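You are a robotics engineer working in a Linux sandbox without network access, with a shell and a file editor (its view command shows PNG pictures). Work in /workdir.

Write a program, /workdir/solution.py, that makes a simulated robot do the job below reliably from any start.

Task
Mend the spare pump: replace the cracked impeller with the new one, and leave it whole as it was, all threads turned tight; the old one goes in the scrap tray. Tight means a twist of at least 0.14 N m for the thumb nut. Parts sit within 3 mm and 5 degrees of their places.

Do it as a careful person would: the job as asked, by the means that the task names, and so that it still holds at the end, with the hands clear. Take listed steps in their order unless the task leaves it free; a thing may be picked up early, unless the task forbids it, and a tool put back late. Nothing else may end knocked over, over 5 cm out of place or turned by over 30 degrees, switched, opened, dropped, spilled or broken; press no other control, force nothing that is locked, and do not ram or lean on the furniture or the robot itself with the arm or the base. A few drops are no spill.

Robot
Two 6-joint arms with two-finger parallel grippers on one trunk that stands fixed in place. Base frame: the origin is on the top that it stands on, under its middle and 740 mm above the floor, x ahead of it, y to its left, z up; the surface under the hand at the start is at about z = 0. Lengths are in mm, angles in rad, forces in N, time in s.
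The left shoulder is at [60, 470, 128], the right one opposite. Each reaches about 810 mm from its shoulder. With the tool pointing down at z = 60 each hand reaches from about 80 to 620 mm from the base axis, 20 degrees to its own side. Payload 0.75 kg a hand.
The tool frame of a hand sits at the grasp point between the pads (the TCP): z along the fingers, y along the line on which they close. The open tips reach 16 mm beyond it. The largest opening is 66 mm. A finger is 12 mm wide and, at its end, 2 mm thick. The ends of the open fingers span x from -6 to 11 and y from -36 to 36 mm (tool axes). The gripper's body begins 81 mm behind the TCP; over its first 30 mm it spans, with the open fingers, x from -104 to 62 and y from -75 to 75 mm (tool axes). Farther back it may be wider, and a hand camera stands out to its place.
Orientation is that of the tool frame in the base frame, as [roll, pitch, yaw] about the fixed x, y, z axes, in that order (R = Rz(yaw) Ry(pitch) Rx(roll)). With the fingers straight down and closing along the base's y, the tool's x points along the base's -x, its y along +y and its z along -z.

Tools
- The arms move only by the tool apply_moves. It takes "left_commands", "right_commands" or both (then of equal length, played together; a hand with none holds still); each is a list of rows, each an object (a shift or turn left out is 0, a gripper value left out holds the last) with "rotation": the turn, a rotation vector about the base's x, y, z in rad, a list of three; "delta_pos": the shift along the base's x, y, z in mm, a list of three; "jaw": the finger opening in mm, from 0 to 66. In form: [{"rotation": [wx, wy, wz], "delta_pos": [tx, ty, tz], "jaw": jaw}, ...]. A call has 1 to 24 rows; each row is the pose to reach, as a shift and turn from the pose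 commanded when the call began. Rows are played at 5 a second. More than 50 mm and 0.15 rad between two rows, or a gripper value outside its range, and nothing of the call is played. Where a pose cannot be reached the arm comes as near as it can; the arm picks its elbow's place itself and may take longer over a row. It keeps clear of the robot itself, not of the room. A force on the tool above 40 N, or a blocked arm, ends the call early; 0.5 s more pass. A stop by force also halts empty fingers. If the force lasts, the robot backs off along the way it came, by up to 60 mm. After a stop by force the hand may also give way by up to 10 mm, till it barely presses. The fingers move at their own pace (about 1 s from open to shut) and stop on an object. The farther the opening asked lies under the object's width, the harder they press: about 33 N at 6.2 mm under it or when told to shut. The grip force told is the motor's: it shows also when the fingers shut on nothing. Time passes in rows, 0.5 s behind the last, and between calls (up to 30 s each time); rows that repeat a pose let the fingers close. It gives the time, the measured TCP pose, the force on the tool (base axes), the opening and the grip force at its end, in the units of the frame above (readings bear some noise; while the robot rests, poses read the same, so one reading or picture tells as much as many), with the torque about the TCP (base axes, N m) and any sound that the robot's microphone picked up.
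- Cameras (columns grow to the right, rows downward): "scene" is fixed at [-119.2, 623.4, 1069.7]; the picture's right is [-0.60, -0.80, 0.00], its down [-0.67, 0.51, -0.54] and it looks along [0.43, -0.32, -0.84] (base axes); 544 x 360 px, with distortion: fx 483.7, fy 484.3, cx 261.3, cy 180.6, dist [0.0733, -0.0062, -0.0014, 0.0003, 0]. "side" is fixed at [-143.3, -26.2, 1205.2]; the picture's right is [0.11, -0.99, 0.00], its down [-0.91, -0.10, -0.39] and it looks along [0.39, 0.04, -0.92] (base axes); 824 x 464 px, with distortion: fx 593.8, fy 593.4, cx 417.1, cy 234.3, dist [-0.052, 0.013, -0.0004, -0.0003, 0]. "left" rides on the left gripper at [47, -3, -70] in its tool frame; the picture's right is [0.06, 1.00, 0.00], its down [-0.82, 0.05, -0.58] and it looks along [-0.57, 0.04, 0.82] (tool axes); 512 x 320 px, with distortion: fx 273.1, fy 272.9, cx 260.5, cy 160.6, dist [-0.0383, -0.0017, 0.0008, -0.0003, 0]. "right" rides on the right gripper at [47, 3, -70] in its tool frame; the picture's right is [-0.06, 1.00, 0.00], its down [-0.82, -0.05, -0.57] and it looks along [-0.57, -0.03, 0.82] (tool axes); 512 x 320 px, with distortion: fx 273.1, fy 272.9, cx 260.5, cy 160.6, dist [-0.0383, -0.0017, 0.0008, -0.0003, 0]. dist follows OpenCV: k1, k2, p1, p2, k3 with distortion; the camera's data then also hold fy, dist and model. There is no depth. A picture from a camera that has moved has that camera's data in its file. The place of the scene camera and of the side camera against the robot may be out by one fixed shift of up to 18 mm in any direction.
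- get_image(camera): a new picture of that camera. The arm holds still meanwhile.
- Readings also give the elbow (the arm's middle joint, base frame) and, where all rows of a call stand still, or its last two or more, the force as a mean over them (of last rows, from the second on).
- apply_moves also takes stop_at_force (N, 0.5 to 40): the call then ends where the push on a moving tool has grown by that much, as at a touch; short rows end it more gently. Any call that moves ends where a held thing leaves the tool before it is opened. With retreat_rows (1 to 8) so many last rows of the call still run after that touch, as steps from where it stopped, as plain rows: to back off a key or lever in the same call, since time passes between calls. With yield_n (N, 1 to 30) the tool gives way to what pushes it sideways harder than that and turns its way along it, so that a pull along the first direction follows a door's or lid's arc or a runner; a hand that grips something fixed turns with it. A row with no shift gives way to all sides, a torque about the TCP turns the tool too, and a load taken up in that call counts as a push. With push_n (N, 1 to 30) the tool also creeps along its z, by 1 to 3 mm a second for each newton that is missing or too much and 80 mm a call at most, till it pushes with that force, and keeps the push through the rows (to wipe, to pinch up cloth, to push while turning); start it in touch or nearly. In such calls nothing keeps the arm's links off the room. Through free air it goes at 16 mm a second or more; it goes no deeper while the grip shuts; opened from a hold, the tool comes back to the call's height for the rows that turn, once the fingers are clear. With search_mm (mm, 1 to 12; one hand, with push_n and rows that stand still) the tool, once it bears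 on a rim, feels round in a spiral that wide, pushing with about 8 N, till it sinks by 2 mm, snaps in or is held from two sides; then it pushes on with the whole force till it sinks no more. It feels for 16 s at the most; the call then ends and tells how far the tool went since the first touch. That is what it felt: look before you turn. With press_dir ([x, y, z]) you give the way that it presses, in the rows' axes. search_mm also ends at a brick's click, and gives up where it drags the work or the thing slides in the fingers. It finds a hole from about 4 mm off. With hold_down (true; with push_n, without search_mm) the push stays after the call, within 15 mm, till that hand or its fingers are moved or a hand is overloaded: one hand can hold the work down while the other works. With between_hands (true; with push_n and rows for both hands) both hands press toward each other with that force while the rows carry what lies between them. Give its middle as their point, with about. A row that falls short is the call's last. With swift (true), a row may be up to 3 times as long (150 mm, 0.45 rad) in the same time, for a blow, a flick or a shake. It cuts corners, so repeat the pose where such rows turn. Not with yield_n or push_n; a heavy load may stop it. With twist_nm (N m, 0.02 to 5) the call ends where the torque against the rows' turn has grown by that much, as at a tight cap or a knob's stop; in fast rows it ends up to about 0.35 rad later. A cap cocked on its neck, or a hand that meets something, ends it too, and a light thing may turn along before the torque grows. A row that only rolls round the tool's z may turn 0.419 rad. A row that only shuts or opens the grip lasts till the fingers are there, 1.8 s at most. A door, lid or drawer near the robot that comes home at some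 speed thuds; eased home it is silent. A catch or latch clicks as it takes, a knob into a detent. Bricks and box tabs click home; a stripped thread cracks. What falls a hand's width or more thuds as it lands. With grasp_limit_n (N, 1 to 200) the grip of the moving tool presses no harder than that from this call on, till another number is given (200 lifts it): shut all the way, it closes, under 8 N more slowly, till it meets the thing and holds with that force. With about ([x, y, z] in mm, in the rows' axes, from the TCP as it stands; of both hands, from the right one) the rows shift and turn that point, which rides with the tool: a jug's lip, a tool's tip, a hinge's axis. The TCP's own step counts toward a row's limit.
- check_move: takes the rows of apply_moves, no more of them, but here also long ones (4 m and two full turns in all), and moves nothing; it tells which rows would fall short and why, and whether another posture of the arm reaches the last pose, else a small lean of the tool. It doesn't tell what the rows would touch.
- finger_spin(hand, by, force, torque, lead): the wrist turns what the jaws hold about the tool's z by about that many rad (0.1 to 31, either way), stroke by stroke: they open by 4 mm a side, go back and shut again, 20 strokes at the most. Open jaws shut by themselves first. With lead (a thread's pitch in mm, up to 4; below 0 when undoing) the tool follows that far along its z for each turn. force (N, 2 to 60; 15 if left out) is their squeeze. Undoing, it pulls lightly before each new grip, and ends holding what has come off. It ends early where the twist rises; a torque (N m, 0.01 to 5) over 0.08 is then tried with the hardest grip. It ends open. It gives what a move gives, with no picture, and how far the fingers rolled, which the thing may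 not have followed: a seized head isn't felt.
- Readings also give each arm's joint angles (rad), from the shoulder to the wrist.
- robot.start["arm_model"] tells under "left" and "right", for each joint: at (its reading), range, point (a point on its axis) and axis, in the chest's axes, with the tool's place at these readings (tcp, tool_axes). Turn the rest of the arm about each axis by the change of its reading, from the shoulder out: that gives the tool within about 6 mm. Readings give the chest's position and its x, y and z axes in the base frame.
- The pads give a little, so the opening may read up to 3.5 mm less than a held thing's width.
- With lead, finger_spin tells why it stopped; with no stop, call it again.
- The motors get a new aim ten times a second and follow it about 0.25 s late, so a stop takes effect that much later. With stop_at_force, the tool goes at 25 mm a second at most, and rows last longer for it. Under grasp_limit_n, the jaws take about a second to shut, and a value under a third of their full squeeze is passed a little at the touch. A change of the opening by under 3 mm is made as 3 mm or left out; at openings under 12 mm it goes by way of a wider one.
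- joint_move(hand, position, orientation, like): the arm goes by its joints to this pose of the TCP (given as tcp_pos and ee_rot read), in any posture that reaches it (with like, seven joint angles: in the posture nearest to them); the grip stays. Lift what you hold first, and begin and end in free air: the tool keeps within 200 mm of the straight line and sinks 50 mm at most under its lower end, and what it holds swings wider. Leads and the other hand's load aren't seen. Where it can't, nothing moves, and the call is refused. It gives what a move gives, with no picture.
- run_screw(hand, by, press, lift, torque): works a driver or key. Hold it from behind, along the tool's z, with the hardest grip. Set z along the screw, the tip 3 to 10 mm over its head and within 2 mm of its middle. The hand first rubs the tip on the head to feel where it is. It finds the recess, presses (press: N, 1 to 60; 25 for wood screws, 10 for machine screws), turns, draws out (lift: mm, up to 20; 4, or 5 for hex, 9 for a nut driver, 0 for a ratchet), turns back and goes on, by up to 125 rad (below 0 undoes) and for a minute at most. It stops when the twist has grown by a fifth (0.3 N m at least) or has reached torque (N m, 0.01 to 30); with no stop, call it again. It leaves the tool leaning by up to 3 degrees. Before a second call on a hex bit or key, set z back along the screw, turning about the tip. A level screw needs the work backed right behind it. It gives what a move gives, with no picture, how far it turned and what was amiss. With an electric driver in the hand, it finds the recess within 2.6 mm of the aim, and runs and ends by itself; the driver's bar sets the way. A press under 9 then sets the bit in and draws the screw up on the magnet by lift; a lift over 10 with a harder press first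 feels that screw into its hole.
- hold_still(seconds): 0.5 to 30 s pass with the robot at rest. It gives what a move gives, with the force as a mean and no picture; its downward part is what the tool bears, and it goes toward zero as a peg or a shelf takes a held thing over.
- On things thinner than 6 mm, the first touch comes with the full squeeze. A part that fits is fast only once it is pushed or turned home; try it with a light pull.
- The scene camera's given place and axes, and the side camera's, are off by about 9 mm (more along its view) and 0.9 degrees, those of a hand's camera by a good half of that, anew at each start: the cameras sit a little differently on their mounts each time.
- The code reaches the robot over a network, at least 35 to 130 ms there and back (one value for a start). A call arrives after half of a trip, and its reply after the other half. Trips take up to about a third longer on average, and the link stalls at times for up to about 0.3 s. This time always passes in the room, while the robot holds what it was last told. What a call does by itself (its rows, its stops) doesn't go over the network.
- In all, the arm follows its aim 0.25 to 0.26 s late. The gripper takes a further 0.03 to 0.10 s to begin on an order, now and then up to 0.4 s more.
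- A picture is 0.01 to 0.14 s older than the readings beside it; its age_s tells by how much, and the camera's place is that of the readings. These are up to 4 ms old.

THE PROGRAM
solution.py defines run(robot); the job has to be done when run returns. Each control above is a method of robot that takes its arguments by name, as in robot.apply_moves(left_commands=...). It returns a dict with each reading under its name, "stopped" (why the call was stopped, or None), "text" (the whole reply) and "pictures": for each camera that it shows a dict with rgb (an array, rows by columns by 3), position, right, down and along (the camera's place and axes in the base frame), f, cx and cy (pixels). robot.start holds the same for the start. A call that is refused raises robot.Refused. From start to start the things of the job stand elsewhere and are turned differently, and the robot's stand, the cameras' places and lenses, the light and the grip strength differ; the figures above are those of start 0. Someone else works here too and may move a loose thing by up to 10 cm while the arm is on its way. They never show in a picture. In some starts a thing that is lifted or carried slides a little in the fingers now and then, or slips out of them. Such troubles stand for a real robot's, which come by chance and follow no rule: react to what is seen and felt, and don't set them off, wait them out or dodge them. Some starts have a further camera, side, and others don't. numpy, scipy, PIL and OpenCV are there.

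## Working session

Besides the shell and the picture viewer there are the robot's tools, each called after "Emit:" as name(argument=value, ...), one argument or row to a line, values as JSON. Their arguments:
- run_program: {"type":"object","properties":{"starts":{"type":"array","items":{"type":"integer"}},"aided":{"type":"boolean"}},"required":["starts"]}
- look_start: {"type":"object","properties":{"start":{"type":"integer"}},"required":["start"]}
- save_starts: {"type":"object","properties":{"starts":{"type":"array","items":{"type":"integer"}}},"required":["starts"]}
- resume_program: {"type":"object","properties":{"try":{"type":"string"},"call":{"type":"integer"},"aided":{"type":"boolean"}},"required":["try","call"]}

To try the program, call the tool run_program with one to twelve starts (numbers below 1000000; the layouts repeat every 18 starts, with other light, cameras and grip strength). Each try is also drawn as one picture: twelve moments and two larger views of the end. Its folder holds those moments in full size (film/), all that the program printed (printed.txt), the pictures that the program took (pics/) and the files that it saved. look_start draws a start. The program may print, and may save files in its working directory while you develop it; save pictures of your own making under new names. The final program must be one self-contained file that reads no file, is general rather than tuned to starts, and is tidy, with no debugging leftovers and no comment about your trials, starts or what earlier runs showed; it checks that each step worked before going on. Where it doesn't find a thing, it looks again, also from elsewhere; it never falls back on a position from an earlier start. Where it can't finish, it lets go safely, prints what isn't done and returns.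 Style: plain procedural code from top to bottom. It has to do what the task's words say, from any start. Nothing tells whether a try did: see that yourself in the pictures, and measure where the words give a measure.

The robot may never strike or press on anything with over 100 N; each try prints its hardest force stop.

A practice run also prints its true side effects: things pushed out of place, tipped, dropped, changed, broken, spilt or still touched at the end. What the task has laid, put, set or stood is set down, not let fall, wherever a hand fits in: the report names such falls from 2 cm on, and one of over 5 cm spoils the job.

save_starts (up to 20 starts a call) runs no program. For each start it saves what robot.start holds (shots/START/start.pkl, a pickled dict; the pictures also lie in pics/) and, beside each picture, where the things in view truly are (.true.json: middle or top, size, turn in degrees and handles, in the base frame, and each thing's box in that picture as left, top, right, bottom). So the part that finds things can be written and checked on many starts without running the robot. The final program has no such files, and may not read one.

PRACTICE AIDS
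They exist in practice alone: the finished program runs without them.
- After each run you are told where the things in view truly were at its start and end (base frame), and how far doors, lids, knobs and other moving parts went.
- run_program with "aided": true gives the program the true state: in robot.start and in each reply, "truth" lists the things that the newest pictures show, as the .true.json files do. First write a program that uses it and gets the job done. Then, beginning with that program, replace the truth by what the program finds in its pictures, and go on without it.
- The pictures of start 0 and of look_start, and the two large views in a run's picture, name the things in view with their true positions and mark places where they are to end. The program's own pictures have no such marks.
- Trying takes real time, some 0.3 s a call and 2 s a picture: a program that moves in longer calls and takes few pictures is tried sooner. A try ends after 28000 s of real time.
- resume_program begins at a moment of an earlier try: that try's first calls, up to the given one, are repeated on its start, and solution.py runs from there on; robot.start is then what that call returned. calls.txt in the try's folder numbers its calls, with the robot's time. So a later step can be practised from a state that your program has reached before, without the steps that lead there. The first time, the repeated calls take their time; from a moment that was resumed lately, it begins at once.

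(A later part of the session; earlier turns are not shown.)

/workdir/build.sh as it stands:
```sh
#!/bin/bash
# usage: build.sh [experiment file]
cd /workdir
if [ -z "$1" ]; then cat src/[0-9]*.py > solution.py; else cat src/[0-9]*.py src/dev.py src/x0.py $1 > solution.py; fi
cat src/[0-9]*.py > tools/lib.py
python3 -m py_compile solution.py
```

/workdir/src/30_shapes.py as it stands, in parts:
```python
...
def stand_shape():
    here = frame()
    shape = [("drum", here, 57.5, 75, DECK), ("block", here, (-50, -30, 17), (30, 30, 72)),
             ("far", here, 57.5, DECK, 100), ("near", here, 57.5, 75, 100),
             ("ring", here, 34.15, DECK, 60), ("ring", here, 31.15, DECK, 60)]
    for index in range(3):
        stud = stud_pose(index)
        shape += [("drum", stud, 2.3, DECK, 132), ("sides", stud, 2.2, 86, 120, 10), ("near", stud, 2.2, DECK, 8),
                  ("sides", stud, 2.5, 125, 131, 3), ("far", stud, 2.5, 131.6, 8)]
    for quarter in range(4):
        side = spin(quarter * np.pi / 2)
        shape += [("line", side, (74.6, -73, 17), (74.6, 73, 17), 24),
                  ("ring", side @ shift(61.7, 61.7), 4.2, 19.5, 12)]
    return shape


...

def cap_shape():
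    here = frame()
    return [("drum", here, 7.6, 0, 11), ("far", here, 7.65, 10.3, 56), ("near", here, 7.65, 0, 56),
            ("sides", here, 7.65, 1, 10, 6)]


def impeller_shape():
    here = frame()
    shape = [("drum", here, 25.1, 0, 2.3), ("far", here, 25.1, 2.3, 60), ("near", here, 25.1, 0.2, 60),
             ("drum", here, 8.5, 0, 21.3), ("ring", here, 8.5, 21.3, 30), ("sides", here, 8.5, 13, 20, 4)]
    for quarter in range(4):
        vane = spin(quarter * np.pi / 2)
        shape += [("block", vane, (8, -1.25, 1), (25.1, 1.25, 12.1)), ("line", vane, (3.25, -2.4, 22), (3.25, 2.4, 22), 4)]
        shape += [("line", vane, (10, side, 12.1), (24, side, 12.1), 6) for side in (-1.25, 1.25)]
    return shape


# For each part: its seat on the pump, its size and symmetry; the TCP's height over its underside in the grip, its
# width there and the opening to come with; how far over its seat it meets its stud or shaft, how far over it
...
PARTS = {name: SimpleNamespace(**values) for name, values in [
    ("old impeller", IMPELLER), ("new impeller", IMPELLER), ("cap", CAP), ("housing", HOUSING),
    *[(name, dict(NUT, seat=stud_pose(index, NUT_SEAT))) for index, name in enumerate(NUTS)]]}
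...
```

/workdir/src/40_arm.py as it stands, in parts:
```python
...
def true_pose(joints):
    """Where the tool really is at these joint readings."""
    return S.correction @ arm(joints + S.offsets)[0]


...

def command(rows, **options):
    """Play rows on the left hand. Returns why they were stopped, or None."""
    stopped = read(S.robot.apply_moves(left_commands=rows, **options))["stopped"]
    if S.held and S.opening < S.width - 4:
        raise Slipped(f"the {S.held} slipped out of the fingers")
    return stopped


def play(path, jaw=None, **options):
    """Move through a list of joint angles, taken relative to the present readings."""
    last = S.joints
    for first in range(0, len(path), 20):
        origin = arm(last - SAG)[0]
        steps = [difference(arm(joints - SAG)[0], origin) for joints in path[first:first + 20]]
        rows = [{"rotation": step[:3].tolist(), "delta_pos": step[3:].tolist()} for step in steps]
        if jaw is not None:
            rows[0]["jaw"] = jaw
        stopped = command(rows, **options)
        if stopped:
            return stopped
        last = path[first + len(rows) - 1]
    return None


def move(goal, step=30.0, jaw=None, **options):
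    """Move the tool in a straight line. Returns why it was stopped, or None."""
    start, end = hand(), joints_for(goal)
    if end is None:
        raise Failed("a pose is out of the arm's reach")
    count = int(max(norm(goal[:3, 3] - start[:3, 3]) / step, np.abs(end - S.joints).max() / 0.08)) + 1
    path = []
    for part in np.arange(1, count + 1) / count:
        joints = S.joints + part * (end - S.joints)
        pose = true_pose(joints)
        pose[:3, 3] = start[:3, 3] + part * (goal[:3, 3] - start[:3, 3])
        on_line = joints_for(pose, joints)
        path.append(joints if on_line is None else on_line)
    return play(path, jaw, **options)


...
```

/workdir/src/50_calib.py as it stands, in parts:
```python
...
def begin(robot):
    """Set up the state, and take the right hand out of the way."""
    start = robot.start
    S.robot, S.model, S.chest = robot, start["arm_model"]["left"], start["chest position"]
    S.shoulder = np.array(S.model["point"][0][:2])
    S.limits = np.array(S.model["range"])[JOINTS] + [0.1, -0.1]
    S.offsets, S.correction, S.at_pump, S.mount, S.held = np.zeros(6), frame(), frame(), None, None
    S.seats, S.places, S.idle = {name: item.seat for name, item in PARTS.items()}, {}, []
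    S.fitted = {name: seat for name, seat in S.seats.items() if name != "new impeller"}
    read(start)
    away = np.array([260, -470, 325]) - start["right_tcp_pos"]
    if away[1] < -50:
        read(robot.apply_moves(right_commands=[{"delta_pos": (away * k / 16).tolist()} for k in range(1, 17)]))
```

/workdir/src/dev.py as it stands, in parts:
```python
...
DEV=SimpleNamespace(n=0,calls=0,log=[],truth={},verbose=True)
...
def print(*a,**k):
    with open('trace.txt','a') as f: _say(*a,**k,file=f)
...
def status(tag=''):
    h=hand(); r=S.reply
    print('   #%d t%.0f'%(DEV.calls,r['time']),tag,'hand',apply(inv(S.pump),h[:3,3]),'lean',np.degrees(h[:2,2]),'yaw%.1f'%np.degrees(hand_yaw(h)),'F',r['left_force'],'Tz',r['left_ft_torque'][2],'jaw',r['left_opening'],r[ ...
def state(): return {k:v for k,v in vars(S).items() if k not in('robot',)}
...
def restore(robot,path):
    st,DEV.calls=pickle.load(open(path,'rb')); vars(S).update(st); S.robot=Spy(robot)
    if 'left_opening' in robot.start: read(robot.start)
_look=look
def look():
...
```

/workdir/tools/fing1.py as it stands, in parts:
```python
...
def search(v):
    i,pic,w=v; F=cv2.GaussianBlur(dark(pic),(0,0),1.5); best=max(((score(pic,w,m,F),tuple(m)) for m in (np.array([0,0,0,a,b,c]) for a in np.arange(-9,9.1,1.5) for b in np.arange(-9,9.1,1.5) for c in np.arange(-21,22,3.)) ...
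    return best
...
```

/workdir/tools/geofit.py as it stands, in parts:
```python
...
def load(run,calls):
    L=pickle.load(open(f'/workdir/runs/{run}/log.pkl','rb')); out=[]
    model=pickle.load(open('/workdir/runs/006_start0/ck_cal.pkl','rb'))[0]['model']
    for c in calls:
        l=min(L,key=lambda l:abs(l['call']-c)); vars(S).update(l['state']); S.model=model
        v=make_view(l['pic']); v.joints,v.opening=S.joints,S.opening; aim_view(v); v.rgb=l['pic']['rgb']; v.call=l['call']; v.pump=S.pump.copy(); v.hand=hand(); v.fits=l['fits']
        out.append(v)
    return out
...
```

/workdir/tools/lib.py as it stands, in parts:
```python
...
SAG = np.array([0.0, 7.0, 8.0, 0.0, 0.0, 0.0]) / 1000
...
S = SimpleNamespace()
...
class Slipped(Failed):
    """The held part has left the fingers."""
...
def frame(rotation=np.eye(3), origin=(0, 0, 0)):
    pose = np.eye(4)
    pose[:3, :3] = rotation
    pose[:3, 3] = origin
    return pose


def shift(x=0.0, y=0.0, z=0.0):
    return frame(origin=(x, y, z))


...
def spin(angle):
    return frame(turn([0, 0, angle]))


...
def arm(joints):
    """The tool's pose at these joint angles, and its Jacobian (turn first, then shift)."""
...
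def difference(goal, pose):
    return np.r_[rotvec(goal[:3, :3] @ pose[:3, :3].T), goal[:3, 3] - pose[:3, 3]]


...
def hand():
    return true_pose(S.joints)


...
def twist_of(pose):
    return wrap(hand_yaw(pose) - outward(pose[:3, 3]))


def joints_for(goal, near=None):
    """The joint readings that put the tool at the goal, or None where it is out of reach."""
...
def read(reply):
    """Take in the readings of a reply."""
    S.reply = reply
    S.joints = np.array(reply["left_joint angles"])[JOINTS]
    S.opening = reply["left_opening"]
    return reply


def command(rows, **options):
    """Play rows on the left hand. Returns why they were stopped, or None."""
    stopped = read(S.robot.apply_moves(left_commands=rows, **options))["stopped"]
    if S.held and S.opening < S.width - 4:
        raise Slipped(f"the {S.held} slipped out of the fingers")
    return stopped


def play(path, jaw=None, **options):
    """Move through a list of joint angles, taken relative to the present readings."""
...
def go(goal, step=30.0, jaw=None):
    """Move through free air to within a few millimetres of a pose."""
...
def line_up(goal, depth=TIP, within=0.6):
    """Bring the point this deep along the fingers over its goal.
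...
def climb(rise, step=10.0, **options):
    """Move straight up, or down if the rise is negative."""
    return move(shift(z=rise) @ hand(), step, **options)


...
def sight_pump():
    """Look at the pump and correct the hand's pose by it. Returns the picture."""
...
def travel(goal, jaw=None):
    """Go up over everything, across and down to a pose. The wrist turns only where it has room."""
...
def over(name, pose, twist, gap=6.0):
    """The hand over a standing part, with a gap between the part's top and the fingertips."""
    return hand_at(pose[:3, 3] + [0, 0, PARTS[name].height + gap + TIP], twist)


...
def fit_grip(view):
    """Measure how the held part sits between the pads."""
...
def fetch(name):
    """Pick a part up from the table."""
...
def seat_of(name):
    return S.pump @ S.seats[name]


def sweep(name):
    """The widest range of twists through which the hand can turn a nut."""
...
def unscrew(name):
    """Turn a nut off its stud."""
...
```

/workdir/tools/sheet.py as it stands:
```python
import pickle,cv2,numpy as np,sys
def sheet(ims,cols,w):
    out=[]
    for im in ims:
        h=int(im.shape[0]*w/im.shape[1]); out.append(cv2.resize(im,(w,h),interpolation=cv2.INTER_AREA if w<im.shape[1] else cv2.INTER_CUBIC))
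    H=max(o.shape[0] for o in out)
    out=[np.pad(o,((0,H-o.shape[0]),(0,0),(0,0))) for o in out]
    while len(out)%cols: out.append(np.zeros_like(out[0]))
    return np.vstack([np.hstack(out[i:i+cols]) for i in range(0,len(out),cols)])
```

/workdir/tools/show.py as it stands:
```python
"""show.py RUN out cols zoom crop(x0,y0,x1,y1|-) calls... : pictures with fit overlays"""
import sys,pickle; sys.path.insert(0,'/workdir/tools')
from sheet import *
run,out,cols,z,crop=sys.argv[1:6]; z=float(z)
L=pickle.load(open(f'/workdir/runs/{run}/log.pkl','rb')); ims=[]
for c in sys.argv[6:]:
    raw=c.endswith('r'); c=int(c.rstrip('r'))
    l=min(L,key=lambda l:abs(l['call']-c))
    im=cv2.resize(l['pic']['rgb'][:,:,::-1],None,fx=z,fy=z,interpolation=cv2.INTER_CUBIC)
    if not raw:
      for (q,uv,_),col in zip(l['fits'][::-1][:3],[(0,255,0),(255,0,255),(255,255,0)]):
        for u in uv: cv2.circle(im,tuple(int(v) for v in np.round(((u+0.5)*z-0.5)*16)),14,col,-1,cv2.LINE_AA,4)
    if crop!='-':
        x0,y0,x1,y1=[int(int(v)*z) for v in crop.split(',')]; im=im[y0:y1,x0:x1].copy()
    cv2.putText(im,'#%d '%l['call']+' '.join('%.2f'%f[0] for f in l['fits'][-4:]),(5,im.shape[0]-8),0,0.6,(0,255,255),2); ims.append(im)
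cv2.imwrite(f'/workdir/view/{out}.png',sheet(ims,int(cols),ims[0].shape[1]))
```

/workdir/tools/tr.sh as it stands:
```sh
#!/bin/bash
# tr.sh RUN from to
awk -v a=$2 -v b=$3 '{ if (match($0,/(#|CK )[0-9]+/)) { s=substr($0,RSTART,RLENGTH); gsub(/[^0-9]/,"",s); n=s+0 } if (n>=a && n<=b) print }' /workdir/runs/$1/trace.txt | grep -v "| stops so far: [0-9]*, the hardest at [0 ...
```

```bash
cd /workdir && python3 - <<'E'
s=open('src/30_shapes.py').read()
a=s.index('def cap_shape'); b=s.index('# For each part')
s=s[:a]+'''def cap_shape():
    here = frame()
    return [("drum", here, 7.58, 0, 10.5), ("far", here, 7.58, 10, 56), ("near", here, 7.58, 0, 56),
            ("sides", here, 7.58, 1, 9.5, 6)]


def impeller_shape():
    here = frame()
    shape = [("drum", here, 25, 0, 3), ("far", here, 25, 3, 60), ("near", here, 25, 0.8, 60),
             ("drum", here, 8.4, 0, 21.5), ("ring", here, 8.4, 21.5, 30), ("sides", here, 8.4, 13, 20, 4)]
    for quarter in range(4):
        vane = spin(quarter * np.pi / 2)
        shape += [("block", vane, (8, -1.17, 1), (25, 1.17, 12.7)), ("line", vane, (3, -2.4, 22), (3, 2.4, 22), 4)]
        shape += [("line", vane, (10, side, 12.7), (24, side, 12.7), 6) for side in (-1.17, 1.17)]
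    return shape


'''+s[b:]
s=s.replace('34.15','34.07').replace('31.15','31.3').replace('stud, 2.2,','stud, 2.34,').replace('131.6','131.8')
open('src/30_shapes.py','w').write(s)
E
cat > src/x2.py <<'E'
def creep(goal,gain,step=2.5):
    for _ in range(12):
        here=hand(); left=here[2,3]-goal[2,3]
        if left<0.7: return True
        aim=joints_for(shift(z=max(left-step,0.2*left-0.6))@goal)
        plain=joints_for(shift(z=max(left-step,0.2*left-0.6)-left)@here)
        end=plain+gain*(aim-plain)
        if play([S.joints+(end-S.joints)*k for k in (0.5,1)]): return False
@guarded
def run(robot):
    restore(robot,'/workdir/runs/031_start13/ck_598.pkl')
    name='third nut'; item=PARTS[name]
    low,high=sweep(name)
    fetch(name)
    S.correction=S.at_pump
    target = min((seat_of(name) @ spin(2 * np.pi * k / item.symmetry) for k in range(item.symmetry)),
                 key=lambda pose: abs(twist_of(pose @ inv(S.grip)) - (high-0.2)))
    travel(shift(z=item.entry + 24) @ target @ inv(S.grip))
    fit_grip(sight_pump()); fit_grip(sight_pump())
    for rep in range(8):
      for gain in (0,0.5,1.0):
        go(shift(z=item.entry + 24) @ target @ inv(S.grip))
        n=DEV.calls
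        line_up(shift(z=item.entry + 14) @ target @ inv(S.grip), item.grip, 0.4)
        a=(hand()@S.grip)[:3,3]-target[:3,3]
        creep(shift(z=item.entry + 6) @ target @ inv(S.grip),gain)
        b=(hand()@S.grip)[:3,3]-target[:3,3]
        climb(-3,1.0)
        c=(hand()@S.grip)[:3,3]-target[:3,3]
        print('RES',gain,a,b,c,DEV.calls-n)
E
./build.sh src/x2.py
```

```text
(no output)
```

Emit:
resume_program(
  try="031_start13",
  call=598,
)

```text
start 13: the program ran to its end; ended at 1498 s after 334 calls; force stops 0; side effects: wp nut2 is still touched; picture: runs/033_start13/film.png
truly, at the start (base frame, mm): new impeller middle [10.0, 244.0, 11.0], turned 152.0 degrees; pump housing middle [145.0, 150.0, 117.0], turned -90.0 degrees; thumb nut middle [198.0, 150.0, 132.0], turned -90.0 degrees; thumb nut middle [130.0, 194.0, 132.0], turned -90.0 degrees; thumb nut middle [130.0, 106.0, 132.0], turned -90.0 degrees; scrap top [135.0, -70.0, 4.0], turned -90.0 degrees; leaflet middle [387.0, 385.0, 133.0], turned -77.0 degrees
truly, at the end (base frame, mm): pump housing middle [146.0, 150.0, 117.0], turned -90.0 degrees; thumb nut middle [198.0, 150.0, 132.0], turned 80.0 degrees; thumb nut middle [130.0, 194.0, 132.0], turned -1.0 degrees; thumb nut middle [130.0, 106.0, 146.0], turned -137.0 degrees; cracked impeller middle [129.0, -47.0, 15.0], turned 85.0 degrees; scrap top [135.0, -70.0, 4.0], turned -90.0 degrees; scrap tray middle [135.0, -70.0, 14.0], turned -90.0 degrees; leaflet middle [387.0, 385.0, 133.0], turned -77.0 degrees
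```

```bash
cd /workdir && grep -h "^RES" runs/033_start13/trace.txt | sort -s -k2,2 | sed 's/  */ /g'
```

```text
RES 0 [-0.69 -0.24 24.07] [-0.03 -1. 15.49] [ 0.28 -1.36 12.81] 12
RES 0 [-0.26 -0.15 22.89] [-0.15 -0.15 14.84] [-0.07 -0.47 12.63] 12
RES 0 [ 0.39 -0.01 22.36] [ 0.39 0.74 14.91] [ 0.92 -0.02 12.99] 9
RES 0 [ 0.38 -0.43 24.68] [ 1.32 -0.06 15.35] [ 1.5 -0.96 12.11] 10
RES 0 [ 0.01 0.12 24.96] [ 0.83 0.73 14.59] [ 0.63 0.08 11.41] 11
RES 0 [-0.3 0.36 21.44] [ 0.64 -0.92 14.74] [ 0.62 -0.23 9.44] 10
RES 0 [ 0.42 0.44 22.36] [ 1.29 0.28 14.01] [ 1.41 -0.24 11.43] 12
RES 0 [-0.3 -0.03 24.23] [ 1.37 1.45 13.58] [ 1.41 1.51 10.03] 8
RES 0.5 [-0.45 0.48 22.9 ] [ 0.61 -0.1 15.29] [ 0.81 -1.15 11.47] 11
RES 0.5 [-0.03 0.54 22.9 ] [ 0.13 0.32 13.74] [ 0.26 -0.21 10.77] 10
RES 0.5 [-0.36 -0.05 22.18] [ 0.62 -0.12 14.15] [ 0.7 -0.29 10.6 ] 11
RES 0.5 [-1.59 0.97 20.7 ] [ 0.84 -0.15 14.71] [ 0.94 -0.54 11.53] 15
RES 0.5 [ 0.35 0.99 21.77] [ 0.46 1.03 13.74] [-0.9 0. 11.92] 15
RES 0.5 [-0.45 0.31 24.28] [ 1.24 -0.01 14.91] [ 1.38 -0.63 11.48] 9
RES 0.5 [ 0.72 -0.26 23.83] [ 0.58 0.29 12.64] [ 0.63 0.14 10.6 ] 11
RES 0.5 [ 0.46 0.03 24.67] [ 0.23 -0.33 13.98] [-0.47 -0.46 10.59] 11
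RES 1.0 [-0.14 0.53 22.89] [ 0.57 1.77 12.82] [ 1.63 2.57 10.21] 9
RES 1.0 [ 0.35 0.78 23.83] [-0.69 -0.02 14.73] [-0.62 -0.05 10.21] 13
RES 1.0 [-0.08 -0.07 24.28] [-1.47 0.89 13.38] [-1.37 0.37 11.91] 9
RES 1.0 [-0.32 0.33 22.22] [ 0.03 0.24 15.03] [ 0.16 -0.3 12.06] 11
RES 1.0 [ 0.27 0.73 23.07] [-1.04 0.09 14.89] [ 0.66 0. 10.19] 12
RES 1.0 [ 0.41 -0.34 25.01] [ 0.23 -0.39 14.91] [-0.59 0.27 11.69] 14
RES 1.0 [ 0.45 0.08 24.25] [ 0.52 0.59 13.98] [ 0.54 0.79 10.22] 9
RES 1.0 [-0.43 0.38 22.31] [ 0.11 -0.35 13.97] [-1.07 -0.01 12.79] 10
```

```bash
cd /workdir && cat > tools/t_ret2.py <<'E'
import re,glob,numpy as np
for f in sorted(glob.glob('/workdir/runs/03[01]*/trace.txt')):
    L=open(f).read().split('\n'); last=None; hist=[]
    for l in L:
        m=re.search(r'(\w+)\(([^)]*)\).*hand \[([^\]]*)\].*F \[([^\]]*)\].*jaw (\S+)',l)
        if not m: continue
        h=np.array(m.group(3).split(),float); jaw=float(m.group(5))
        tag='%s %s(%s) z%.1f Fz%s'%(l.split()[0],m.group(1),m.group(2),h[2],m.group(4).split(',')[2])
        if m.group(1)=='roll' and m.group(2)[-1]!=',' and jaw>25:
            a,r=map(float,m.group(2).split(','))
            d=h[2]-last[2]-r
            if (abs(d)>3.5 and 'lower_to' not in ' '.join(hist[-3:])) or 'comes_off' in hist[-1]: print(f.split('/')[-2],'%.1f'%d,' | '.join(hist[-2:]+[tag]))
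        hist.append(tag); last=h
E
python3 tools/t_ret2.py | head -50
```

```text
031_start14 -7.4 #146 grasp() z145.9 Fz 0.4 | #147 roll(-3.99, 0.51) z146.4 Fz -0.5 | #149 roll(3.99, 0.57) z139.6 Fz -2.3
031_start14 6.1 #154 grasp() z142.4 Fz -0.9 | #155 roll(-3.99, 0.51) z143.4 Fz -1.4 | #157 roll(4.0, 2.0) z151.4 Fz -1.4
031_start14 -6.3 #158 grasp() z151.4 Fz -0.2 | #159 roll(-4.0, 0.51) z152.1 Fz -1.2 | #161 roll(3.99, -2.0) z143.8 Fz -2.1
031_start16 5.6 #92 grasp() z140.3 Fz -0.4 | #93 roll(-3.88, 0.49) z140.5 Fz -3.7 | #95 roll(3.9, 2.0) z148.1 Fz 0.3
031_start16 -5.7 #96 grasp() z148.1 Fz -0.3 | #97 roll(-3.9, 0.5) z148.7 Fz -0.7 | #99 roll(3.89, -1.23) z141.8 Fz 0.0
031_start16 5.5 #104 grasp() z144.2 Fz -1.3 | #105 roll(-3.89, 0.5) z145.8 Fz -2.9 | #107 roll(3.9, 0.99) z152.3 Fz 0.8
031_start16 -4.6 #169 grasp() z149.3 Fz 1.9 | #170 roll(-4.5, 0.57) z150.5 Fz -2.5 | #172 roll(4.49, -2.0) z143.9 Fz -2.3
031_start16 6.8 #173 grasp() z144.1 Fz 0.5 | #174 roll(-4.49, 0.57) z146.4 Fz -0.6 | #176 roll(4.5, 0.58) z153.7 Fz 1.8
031_start16 -6.8 #181 grasp() z151.1 Fz -0.1 | #182 roll(-4.5, 0.57) z150.4 Fz -0.9 | #184 roll(4.49, -2.0) z141.6 Fz -2.7
031_start16 5.6 #189 grasp() z149.0 Fz -0.3 | #190 roll(-4.5, 0.57) z149.0 Fz 0.0 | #192 roll(4.5, -0.68) z154.0 Fz 2.1
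```

```bash
cd /workdir && grep CK runs/031_start14/trace.txt | head -6; tools/tr.sh 031_start14 138 165 150; cat > src/x2.py <<'E'
@guarded
def run(robot):
    restore(robot,'/workdir/runs/031_start14/ck_%d.pkl'%CK)
    name='third nut'; item=PARTS[name]
    low,high=sweep(name)
    S.correction=S.at_pump
    travel(over(name,seat_of(name),low,20),30)
    for mode in ('fast','slow','ease','fast','slow','ease'):
        out=[]
        for k in range(6):
            a=twist_of(hand())-(high if k%2==0 else low)
            n={'fast':int(abs(a)/0.4)+1,'slow':int(abs(a)/0.2)+1,'ease':int(abs(a)/0.26)+1}[mode]
            u=np.arange(1,n+1)/n
            if mode=='ease': u=(1-np.cos(np.pi*u))/2
            play([S.joints-np.array([0,0,0,0,0,a*x]) for x in u])
            out.append(hand()[:3,3]-seat_of(name)[:3,3])
        print('RES',mode,np.array(out).T)
E
```

```text
CK 19 == unscrew first nut 
CK 58 == park first nut
CK 67 == unscrew second nut 
CK 109 == park second nut
CK 117 == unscrew third nut 
CK 170 == park third nut
 #138 t268 grasp() 1.0 hand [-18.53 -42.35 142.32] lean [-0.41 -0.37] yaw-150.3 F [0.0, 2.9, 0.1] Tz 0.01 jaw 19.3 32.7
 #139 t270 roll(-4.0, 0.51) hand [-22.58 -46.88 143.26] lean [-0.4 -0.88] yaw77.5 F [-1.0, -2.9, -0.8] Tz -0.02 jaw 19.3 33.0
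 #141 t274 roll(4.0, 1.89) hand [-18.27 -41.3 144.65] lean [-0.45 0.72] yaw-150.2 F [-1.0, 2.8, -0.7] Tz 0.01 jaw 30.3 0.2
 #142 t276 grasp() 1.0 hand [-18.21 -41.7 144.65] lean [-0.44 0.61] yaw-150.2 F [-1.0, 4.3, 0.3] Tz 0.0 jaw 19.2 33.2
 #143 t279 roll(-4.0, 0.51) hand [-21.76 -47.27 145.27] lean [-0.59 0.13] yaw77.8 F [0.1, -4.6, 0.0] Tz -0.06 jaw 19.3 33.2
 #145 t282 roll(3.99, 0.56) hand [-18.65 -41.39 145.92] lean [-0.71 1.67] yaw-149.9 F [-1.4, 5.3, -1.5] Tz -0.01 jaw 30.3 0.0
 #146 t284 grasp() 1.0 hand [-18.07 -42.11 145.9 ] lean [-0.68 1.44] yaw-149.9 F [0.0, 4.5, 0.4] Tz 0.02 jaw 19.1 33.1
 #147 t286 roll(-3.99, 0.51) hand [-22.07 -47.87 146.38] lean [-0.79 0.68] yaw77.7 F [0.4, -8.1, -0.5] Tz -0.05 jaw 19.1 32.5
 #149 t292 roll(3.99, 0.57) hand [-19.5 -42.06 139.56] lean [-1.83 1.03] yaw-149.9 F [-0.3, 0.6, -2.3] Tz 0.05 jaw 30.0 0.0
 #150 t293 grasp() 1.0 hand [-18.66 -42.33 139.53] lean [-1.59 0.95] yaw-150.5 F [0.8, -2.7, 0.1] Tz 0.01 jaw 19.3 33.3
 #151 t296 roll(-4.0, 0.51) hand [-21.48 -47.31 141.7 ] lean [-2.34 1.36] yaw78.0 F [0.9, -12.0, -1.7] Tz -0.09 jaw 19.2 33.2
 #153 t301 roll(4.0, 2.0) hand [-19.17 -43.52 142.44] lean [-2.88 1.72] yaw-149.7 F [1.6, -4.2, -1.1] Tz -0.03 jaw 30.3 0.1
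 #154 t302 grasp() 1.0 hand [-19.17 -43.52 142.44] lean [-2.88 1.72] yaw-150.2 F [1.7, -5.9, -0.9] Tz 0.02 jaw 19.3 32.8
 #155 t305 roll(-3.99, 0.51) hand [-20.97 -45.05 143.37] lean [-3.53 2.54] yaw77.7 F [0.6, -7.3, -1.4] Tz -0.02 jaw 19.5 32.6
 #157 t309 roll(4.0, 2.0) hand [-18.37 -42.75 151.44] lean [-3.17 4.16] yaw-150.0 F [0.2, 0.9, -1.4] Tz 0.01 jaw 30.4 0.0
 #158 t311 grasp() 1.0 hand [-17.78 -43.05 151.38] lean [-2.87 4.1 ] yaw-150.4 F [0.7, 1.3, -0.2] Tz 0.02 jaw 19.3 33.2
 #159 t313 roll(-4.0, 0.51) hand [-22.25 -49.51 152.08] lean [-2.67 3.11] yaw77.3 F [1.2, -8.0, -1.2] Tz -0.02 jaw 18.3 33.4
 #161 t318 roll(3.99, -2.0) hand [-19.82 -42.34 143.78] lean [-3.89 2.81] yaw-149.6 F [0.1, 1.4, -2.1] Tz 0.03 jaw 30.4 0.0
 #162 t320 grasp() 1.0 hand [-18.96 -42.99 144.67] lean [-3.89 2.46] yaw-149.7 F [0.3, -2.2, 0.2] Tz 0.02 jaw 19.3 33.3
 #163 t322 roll(-3.99, 0.51) hand [-20.76 -46.52 146.09] lean [-4.28 2.75] yaw77.6 F [0.7, -7.9, -1.7] Tz -0.04 jaw 19.6 32.8
 #165 t327 roll(3.99, 1.63) hand [-19.62 -43.45 145.08] lean [-4.4 3.35] yaw-150.0 F [0.2, -3.7, -0.3] Tz -0.01 jaw 29.5 0.2
```

```bash
cd /workdir && cat > src/x2.py <<'E'
def play2(path):
    base=S.joints
    for first in range(0, len(path), 20):
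        origin = arm(S.aim)[0]
        steps = [difference(arm(S.aim+joints-base)[0], origin) for joints in path[first:first + 20]]
        rows = [{"rotation": step[:3].tolist(), "delta_pos": step[3:].tolist()} for step in steps]
        stopped = command(rows)
        S.aim=S.aim+path[first + len(rows) - 1]-base; base=path[first + len(rows) - 1]
@guarded
def run(robot):
    restore(robot,'/workdir/runs/031_start14/ck_117.pkl')
    name='third nut'; item=PARTS[name]
    low,high=sweep(name)
    S.correction=S.at_pump
    travel(over(name,seat_of(name),low,20),30)
    S.aim=S.joints-SAG
    for mode in ('fast','slow','ease','fast','slow','ease'):
        out=[]
        for k in range(8):
            a=(high-low)*(-1 if k%2==0 else 1)
            n={'fast':int(abs(a)/0.4)+1,'slow':int(abs(a)/0.2)+1,'ease':int(abs(a)/0.26)+1}[mode]
            u=np.arange(1,n+1)/n
            if mode=='ease': u=(1-np.cos(np.pi*u))/2
            play2([S.joints-np.array([0,0,0,0,0,a*x]) for x in u])
            out.append(np.r_[hand()[:3,3]-seat_of(name)[:3,3],np.degrees(hand()[:2,2]),S.reply['left_force'][2]])
        print('RES',mode);print(np.array(out).T); print(1000*(S.aim-S.joints))
E
./build.sh src/x2.py
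```

```text
(no output)
```

Emit:
resume_program(
  try="031_start14",
  call=117,
)

```text
start 14: the program ran to its end; ended at 433 s after 68 calls; force stops 0; side effects: none; picture: runs/034_start14/film.png
truly, at the start (base frame, mm): new impeller middle [305.0, 16.0, 11.0], turned -29.0 degrees; pump housing middle [145.0, 50.0, 117.0], turned -90.0 degrees; thumb nut middle [198.0, 50.0, 132.0], turned -90.0 degrees; thumb nut middle [130.0, 94.0, 132.0], turned -90.0 degrees; thumb nut middle [130.0, 6.0, 132.0], turned -90.0 degrees; scrap top [135.0, -170.0, 4.0], turned -90.0 degrees; leaflet middle [390.0, 364.0, 133.0], turned -96.0 degrees; scrap tray middle [135.0, -170.0, 14.0], turned -90.0 degrees
truly, at the end (base frame, mm): new impeller middle [305.0, 16.0, 11.0], turned -29.0 degrees; pump housing middle [145.0, 50.0, 117.0], turned -90.0 degrees; thumb nut middle [15.0, 129.0, 8.0], turned -50.0 degrees; thumb nut middle [51.0, 178.0, 8.0], turned -46.0 degrees; thumb nut middle [130.0, 6.0, 132.0], turned -90.0 degrees; scrap top [135.0, -170.0, 4.0], turned -90.0 degrees; scrap tray middle [135.0, -170.0, 14.0], turned -90.0 degrees; leaflet middle [390.0, 364.0, 133.0], turned -96.0 degrees
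```

```bash
cd /workdir && ls runs | tail -2; grep -A7 "^RES" runs/034_start14/trace.txt | sed 's/  */ /g'
```

```text
033_start13
034_start14
RES fast
[[ 0.73 1.12 1.61 0.93 0.96 1.21 1.08 1.07]
 [-2.19 -2.27 -1.74 -0.96 -1.41 -1.53 -0.81 -1.97]
 [53.75 53.15 52.2 51.6 51.6 51.6 52.2 52.2 ]
 [ 0.3 0.09 0.27 0.01 0.09 0.09 0.12 0.05]
 [-0.37 -0.46 -0.14 0.05 -0.05 -0.11 0.13 -0.23]
 [-0.7 0.8 0.8 -0.6 -0.3 1. -1.6 -0.7 ]]
[ 4. -9. -18. -1. 7. -5.]
RES slow
[[ 1.15 1.62 1.79 0.93 1.07 0.95 1.54 1.35]
 [-1.37 -1.06 -0.17 -0.9 -0.79 -1.07 -1.22 -0.59]
 [51. 51.6 51.64 53.74 51.6 52.54 51.94 51.94]
 [ 0.14 0.08 0.35 0.03 0.12 0.04 0.27 0.02]
 [-0.04 0. 0.16 -0.06 0.13 -0.12 -0.14 -0. ]
 [-0.3 -0.2 -0.9 -3.3 -1.8 -1.2 -1.2 -2.1 ]]
[ 5. -7. -22. -1. 5. -5.]
RES ease
[[ 2. 1.27 1.09 0.94 1.59 0.94 1.46 1.47]
 [-1.16 0. -0.9 -1.05 -1.62 -1.05 -0.65 -1.4 ]
 [51.94 51.94 52.54 51.94 51.95 51.94 52.54 52.54]
 [ 0.27 -0. 0.14 0.04 0.29 0.04 0.25 0.05]
 [-0.14 0.17 -0.04 -0.12 -0.25 -0.12 0.03 -0.23]
 [ 0.2 -1. 1.4 -1.3 -0.8 -1.8 -0.3 0.4 ]]
[ 5. -7. -20. -1. 7. -11.]
RES fast
[[ 1.68 1.35 1.61 1.35 1.53 1.35 1. 1.15]
 [-2.23 -0.59 -1.21 -0.59 -0.63 -0.59 -0.29 -1.04]
 [52.55 51.94 51.94 51.94 52.54 51.94 51.94 52.54]
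 [ 0.31 0.02 0.16 0.02 0.14 0.02 0.12 0.09]
 [-0.42 -0. -0.15 -0. 0.02 -0. 0.13 -0.11]
 [-0.3 -0.1 1. 0.3 -0.9 -0.4 -1.6 0.9 ]]
[ 4. -7. -20. 0. 5. -9.]
RES slow
[[ 1.09 1.52 1.31 0.81 1.67 2.45 1.49 1.52]
 [-0.88 -0.36 0.39 -0.09 -1.62 -0.23 -0.84 -0.36]
 [51.94 51.94 51.04 53.14 52.54 51.94 52.54 51.94]
 [ 0.14 0.07 0.21 -0. 0.18 0.07 0.26 0.07]
 [-0.04 0.06 0.32 0.17 -0.27 0.06 -0.02 0.06]
 [ 0.2 -0.6 -1.6 -0.3 0.4 -1.7 -0.8 0. ]]
[ 5. -7. -22. 0. 4. -7.]
RES ease
[[ 1.97 1.38 1.97 1.32 1.92 1.32 2.06 2.45]
 [-0.93 -0.78 -0.95 -0.38 -0.55 -0.38 -1.55 -0.23]
 [51.04 51.64 51.64 51.64 51.64 51.64 51.94 51.94]
 [ 0.27 0.03 0.26 0.01 0.25 0.01 0.29 0.07]
 [-0.08 -0.06 -0.08 0.05 0.03 0.05 -0.25 0.06]
 [ 0.3 -2.3 0.2 0.7 -1.1 -3.1 -0.7 -0.7 ]]
[ 7. -7. -22. 0. 4. -5.]
```

```bash
cd /workdir && python3 - <<'E'
s=open('src/40_arm.py').read()
a=s.index('def command'); b=s.index('def move')
s=s[:a]+'''def command(rows, **options):
    """Play rows on the left hand. Returns why they were stopped, or None."""
    stopped = read(S.robot.apply_moves(left_commands=rows, **options))["stopped"]
    if stopped or "push_n" in options:
        S.aim = S.joints
    if S.held and S.opening < S.width - 4:
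        raise Slipped(f"the {S.held} slipped out of the fingers")
    return stopped


def play(path, jaw=None, **options):
    """Move through a list of joint angles: the motors' aim changes by as much as the readings are to."""
    lead = S.aim - S.joints
    for first in range(0, len(path), 20):
        aims = [joints + lead for joints in path[first:first + 20]]
        steps = [difference(arm(aim)[0], arm(S.aim)[0]) for aim in aims]
        rows = [{"rotation": step[:3].tolist(), "delta_pos": step[3:].tolist()} for step in steps]
        if jaw is not None:
            rows[0]["jaw"] = jaw
        S.aim = aims[-1]
        stopped = command(rows, **options)
        if stopped:
            return stopped
    return None


'''+s[b:]
open('src/40_arm.py','w').write(s)
s=open('src/50_calib.py').read()
s=s.replace("    read(start)\n","    read(start)\n    S.aim = S.joints - SAG\n")
open('src/50_calib.py','w').write(s)
s=open('src/dev.py').read()
s=s.replace("r['left_opening'],r['left_grip_force'])","r['left_opening'],'lead',difference(true_pose(S.aim),h)[3:].round(1))")
s=s.replace("    if 'left_opening' in robot.start: read(robot.start)","    if 'left_opening' in robot.start: read(robot.start)\n    if 'aim' not in st: S.aim=S.joints-SAG")
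open('src/dev.py','w').write(s)
E
cat > src/x2.py <<'E'
@guarded
def run(robot):
    restore(robot,'/workdir/runs/031_start14/ck_117.pkl')
    unscrew('third nut')
E
./build.sh src/x2.py
```

```text
(no output)
```

Emit:
resume_program(
  try="031_start14",
  call=117,
)

```text
start 14: the program ran to its end; ended at 402 s after 107 calls; force stops 0; side effects: wp nut2 is still touched; picture: runs/035_start14/film.png
truly, at the start (base frame, mm): new impeller middle [305.0, 16.0, 11.0], turned -29.0 degrees; pump housing middle [145.0, 50.0, 117.0], turned -90.0 degrees; thumb nut middle [198.0, 50.0, 132.0], turned -90.0 degrees; thumb nut middle [130.0, 94.0, 132.0], turned -90.0 degrees; thumb nut middle [130.0, 6.0, 132.0], turned -90.0 degrees; scrap top [135.0, -170.0, 4.0], turned -90.0 degrees; leaflet middle [390.0, 364.0, 133.0], turned -96.0 degrees; scrap tray middle [135.0, -170.0, 14.0], turned -90.0 degrees
truly, at the end (base frame, mm): new impeller middle [305.0, 16.0, 11.0], turned -29.0 degrees; pump housing middle [145.0, 50.0, 117.0], turned -90.0 degrees; thumb nut middle [15.0, 129.0, 8.0], turned -50.0 degrees; thumb nut middle [51.0, 178.0, 8.0], turned -46.0 degrees; thumb nut middle [132.0, 11.0, 168.0], turned 68.0 degrees; scrap top [135.0, -170.0, 4.0], turned -90.0 degrees; scrap tray middle [135.0, -170.0, 14.0], turned -90.0 degrees; leaflet middle [390.0, 364.0, 133.0], turned -96.0 degrees
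```

```bash
cd /workdir && tools/tr.sh 035_start14 117 200 170 | grep -v grasp
```

```text
CK 117 == unscrew third nut 
 #119 t236 roll(3.46,) hand [-98.82 134.03 187.62] lean [0.15 0.8 ] yaw-161.1 F [-0.5, 3.2, -3.2] Tz 0.02 jaw 29.5 lead [-0.6 -1. 0.8]
 #122 pump fit 0.92 [ 0.29 -0.24 -0.02] [ 0.61 1.28 -0.03]
 #124 t244 line_up() hand [-20.75 -43.92 161.49] lean [ 0.1 -0.14] yaw-150.9 F [1.8, -7.9, 2.2] Tz 0.01 jaw 29.5 lead [1.8 3.9 8.4]
 #126 t246 lower_to(144.2,) 1.0 hand [-20.11 -42.84 144.19] lean [ 0.13 -0.36] yaw-150.9 F [0.9, -6.2, 1.5] Tz 0.01 jaw 29.5 lead [1.2 2.7 6.7]
 #128 t250 roll(-4.01, 0.51) hand [-21.49 -44.42 143.09] lean [ 0.23 -1.91] yaw77.7 F [1.1, -8.7, -0.7] Tz 0.0 jaw 19.8 lead [2.5 4.4 8.3]
 #130 t254 roll(4.0, 0.98) hand [-18.64 -40.17 147.73] lean [ 0.28 -0.63] yaw-150.2 F [-1.3, 5.3, -1.5] Tz 0.0 jaw 29.8 lead [-0.2 0.1 4.7]
 #136 pump fit 0.93 [ 0.12 -0.11 0.01] [ 0.43 0.58 -0.63]
 #138 t264 line_up() hand [-20.45 -43.96 160.24] lean [-0.1 0.02] yaw-150.5 F [-0.1, -2.7, 2.7] Tz 0.03 jaw 30.4 lead [1.9 3.1 0.5]
 #142 t267 lower_to(144.71,) 1.0 hand [-18.81 -43.12 143.27] lean [0.17 0.11] yaw-150.7 F [0.5, -1.6, 2.1] Tz 0.02 jaw 30.4 lead [ 0.2 2.6 -1.8]
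 #144 t272 roll(-4.0, 0.51) hand [-22.28 -46.11 142.79] lean [ 0.19 -1.73] yaw78.0 F [0.2, -7.1, 6.8] Tz -0.05 jaw 19.5 lead [ 3.6 5.7 -0.8]
 #146 t276 roll(4.0, 1.45) hand [-18.97 -41.59 141.36] lean [0.02 0.38] yaw-149.9 F [0.2, 3.9, 0.7] Tz -0.01 jaw 30.4 lead [0.4 1. 2.1]
 #151 pump fit 0.88 [-0.04 0.05 0.06] [ 0.01 -0.32 -0.27]
 #155 t288 line_up() hand [-19.9 -44.05 164.56] lean [-0.12 -0.25] yaw-150.7 F [0.8, -8.3, 0.7] Tz 0.0 jaw 30.0 lead [1.3 4.4 7.4]
 #158 t292 lower_to(145.22,) 1.0 hand [-19.78 -42.92 145.16] lean [-0.09 -0.47] yaw-150.7 F [-0.5, -6.5, 1.5] Tz 0.01 jaw 30.0 lead [1.2 3.3 6.1]
 #160 t296 roll(-4.0, 0.51) hand [-21.94 -44.67 145.61] lean [ 0.18 -2.11] yaw77.8 F [0.3, -9.5, 0.1] Tz -0.03 jaw 19.3 lead [3.3 5.2 6.1]
 #162 t300 roll(4.0, 0.08) hand [-18.39 -39.26 148.42] lean [-0.07 -0.64] yaw-149.9 F [-2.0, 7.4, -2.3] Tz -0.01 jaw 30.4 lead [-0.2 -0.4 3.4]
 #167 pump fit 0.91 [-0.01 0.05 0.01] [-0.4 0.3 0.67]
 #169 t309 line_up() hand [-20.04 -43.43 161.26] lean [0.03 0.24] yaw-150.6 F [0.2, -3.0, 2.2] Tz 0.02 jaw 30.4 lead [ 1.7 3.3 -0.2]
 #170 t310 lower_to(145.73,) 1.0 hand [-19.43 -42.02 146.29] lean [0.01 0.35] yaw-150.5 F [0.3, -2.9, 2.3] Tz 0.04 jaw 30.4 lead [1. 2. 0.8]
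 #172 t314 roll(-4.0, 0.51) hand [-22.31 -46.42 146.66] lean [ 0.12 -1.31] yaw77.9 F [1.0, -7.7, 5.7] Tz 0.0 jaw 19.3 lead [3.8 6.6 0.9]
 #174 t319 roll(3.99, -0.83) hand [-18.3 -40.18 144.21] lean [-0.04 0.75] yaw-149.8 F [-0.6, 6.6, -1.3] Tz -0.01 jaw 30.3 lead [-0.1 0.2 2.6]
 #179 pump fit 0.92 [-0. -0.06 -0.04] [-0.21 -0.48 -0.24]
 #183 t331 line_up() hand [-20.61 -43.38 165.76] lean [ 0.07 -0.44] yaw-150.5 F [1.3, -5.0, 1.6] Tz -0.03 jaw 29.7 lead [2.1 3.9 3.2]
 #187 t335 lower_to(146.24,) 1.0 hand [-19.71 -41.66 145.45] lean [ 0.19 -0.54] yaw-150.5 F [0.6, -2.4, 1.2] Tz 0.05 jaw 29.7 lead [1.2 2.4 1.1]
 #189 t339 roll(-4.01, 0.51) hand [-21.69 -44.3 144.87] lean [ 0.38 -2.42] yaw78.0 F [0.8, -7.8, 4.8] Tz -0.02 jaw 19.3 lead [3.1 5.2 2.2]
 #191 t344 roll(3.99, 0.91) hand [-18.62 -39.89 145.39] lean [ 0.3 -0.46] yaw-149.7 F [-0.9, 5.9, -2.3] Tz 0.0 jaw 30.4 lead [0.1 0.6 2.6]
 #196 pump fit 0.93 [ 0.04 -0.01 0.12] [ 0.58 0.1 -0.36]
 #199 t355 line_up() hand [-19.93 -43.59 161.84] lean [0.06 0.33] yaw-150.7 F [0.9, -5.1, 1.8] Tz -0.02 jaw 29.8 lead [1.3 3. 2.2]
```

```bash
cd /workdir && python3 - <<'E'
import pickle,numpy as np,glob,json
np.set_printoptions(precision=1,suppress=True)
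for d in sorted(glob.glob('runs/03[01]_*')):
    st=pickle.load(open(sorted(glob.glob(d+'/ck_*'))[0],'rb'))[0]
    T=np.linalg.inv(st['pump'])@st['tray']
    print(d,st['pump'][:2,3],'tray rel',T[:2,3],np.degrees(np.arctan2(T[1,0],T[0,0])).round())
E
ls runs/031_start14/film
```

```text
runs/030_start0 [242.7 188.3] tray rel [   9.3 -132.1] 172.0
runs/030_start1 [146.3 144.5] tray rel [ -16.7 -217. ] 91.0
runs/030_start2 [195.   92.1] tray rel [ -13.7 -216.5] 91.0
runs/030_start3 [248.5 204.4] tray rel [ -12.1 -216.2] 89.0
runs/031_start13 [138.4 139.8] tray rel [ -16.8 -216.8] 93.0
runs/031_start14 [146.3  49. ] tray rel [ -14.2 -213. ] 90.0
runs/031_start16 [152.2   1.8] tray rel [ -15.6 -213.6] 89.0
runs/031_start17 [149.4 150.7] tray rel [ -12.4 -214.8] 90.0
runs/031_start4 [242.  144.2] tray rel [ -14.  -216.5] 91.0
runs/031_start5 [138.4 144.3] tray rel [137.6  -1.8] 101.0
runs/031_start8 [211.4 105.7] tray rel [ -13.6 -217.6] 89.0
runs/031_start9 [190.3  44.4] tray rel [ -16.9 -216.8] 91.0
00_0s.png
01_34s.png
02_51s.png
03_79s.png
04_108s.png
05_140s.png
06_168s.png
07_211s.png
08_264s.png
09_331s.png
10_389s.png
11_460s.png
```

View /workdir/runs/031_start14/film.png

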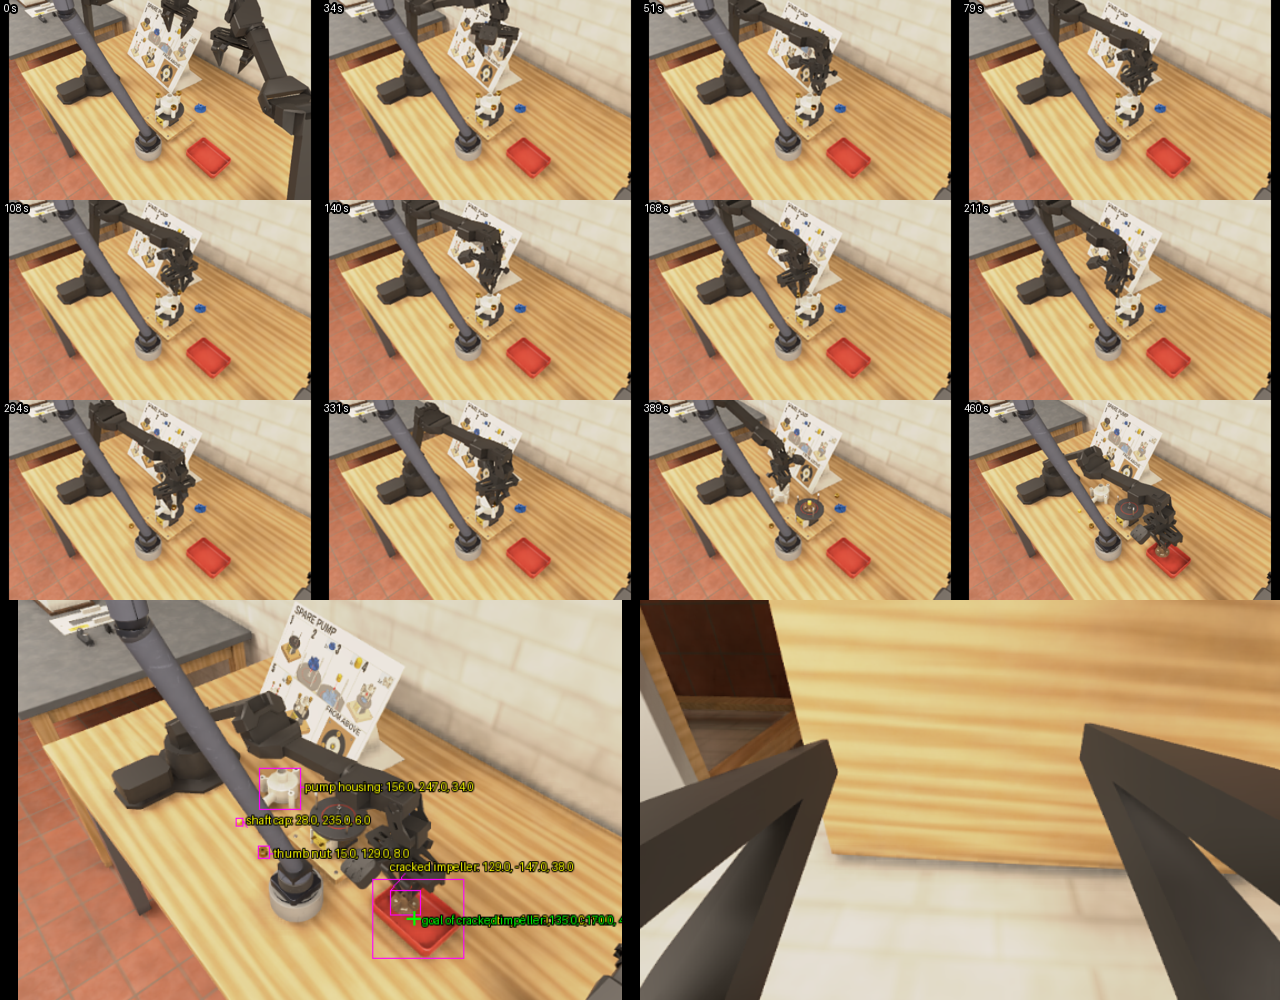

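```bash
cd /workdir && tools/tr.sh 031_start9 58 100 170 | head -24; python3 - <<'E'
import pickle
L=pickle.load(open('/workdir/runs/031_start9/log.pkl','rb')); print([l['call'] for l in L])
E
```

```text
 #58 t119 comes_off(16, 15) 1.0 hand [ 48.36 2.93 159.08] lean [-0.92 1.28] yaw93.1 F [-0.5, 0.0, -2.6] Tz 0.0 jaw 19.7 32.4
 #60 fit_grip share 0.86 [ 0.56 0.39 22.16] tilt [-2.14 0.1 ] yaw 176.5
CK 60 == park first nut
 #61 t122 roll(1.45,) hand [ 48.06 3.5 192.98] lean [-1.97 0.97] yaw10.6 F [-0.7, 2.3, -1.4] Tz 0.03 jaw 19.7 33.0
 #63 apply_moves | stopped in row 6 (left hand): the held thing left the tool; the commanded pose is now the measured one
CK 63 == find_again first nut first nut
SLIP first nut at [325.41 117.16 44.73] from pump 153.49473115335968
 #67 t130 roll(0.44,) hand [131.54 75.39 185.35] lean [-0.43 -0.48] yaw-1.1 F [-0.2, -0.1, -2.7] Tz 0.01 jaw 30.0 0.0
 #71 fit_standing first nut share 0.00 [324.92 106.15 0. ] moved [ -0.48 -11. 0. ] yaw 27.7
 #74 t137 roll(0.89,) hand [131.72 74.32 187.55] lean [-1.1 -0.5] yaw-53.0 F [2.1, -3.4, -1.1] Tz 0.02 jaw 30.0 0.1
 likely first nut [array([206.94, 61.85]), array([382.65, 118.82]), array([382.63, 118.81]), array([256.64, 110.54])]
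 #77 t140 roll(-2.2,) hand [ 98.11 121.33 224.24] lean [-0.09 -0.16] yaw72.6 F [-1.8, 2.4, -2.0] Tz 0.02 jaw 65.9 0.1
 likely first nut [array([382.17, 118.75]), array([382.22, 118.76]), array([382.19, 118.77]), array([349.29, 246.54])]
 #80 t146 roll(3.55,) hand [114.88 24.28 215.57] lean [-0.31 0.03] yaw-135.4 F [-3.4, 5.5, -2.3] Tz -0.03 jaw 65.9 0.0
 #83 fit_standing first nut share 0.60 [383.44 120.96 0. ] moved [ 1.27 2.21 -0. ] yaw 7.7
 #86 t152 roll(0.85,) hand [191.22 79.04 188.6 ] lean [-0.91 -0.63] yaw-173.1 F [1.0, -0.5, -2.0] Tz -0.02 jaw 30.0 0.1
 likely first nut [array([199.23, 66.11]), array([383.85, 119.75]), array([383.84, 119.82]), array([252.7 , 111.51])]
Traceback (most recent call last):
 File "solution.py", line 1340, in see_through
 if step(name):
 ~~~~^^^^^^
 File "solution.py", line 1329, in take_off
 scrap() if name == "old impeller" else park()
 ~~~~^^
[4, 6, 7, 9, 11, 15, 17, 19, 23, 60, 71, 76, 79, 83, 88]
```

```bash
cd /workdir && python3 tools/show.py 031_start9 a 2 1.5 - 71r 76r 79r 83r
```

```text
(no output)
```

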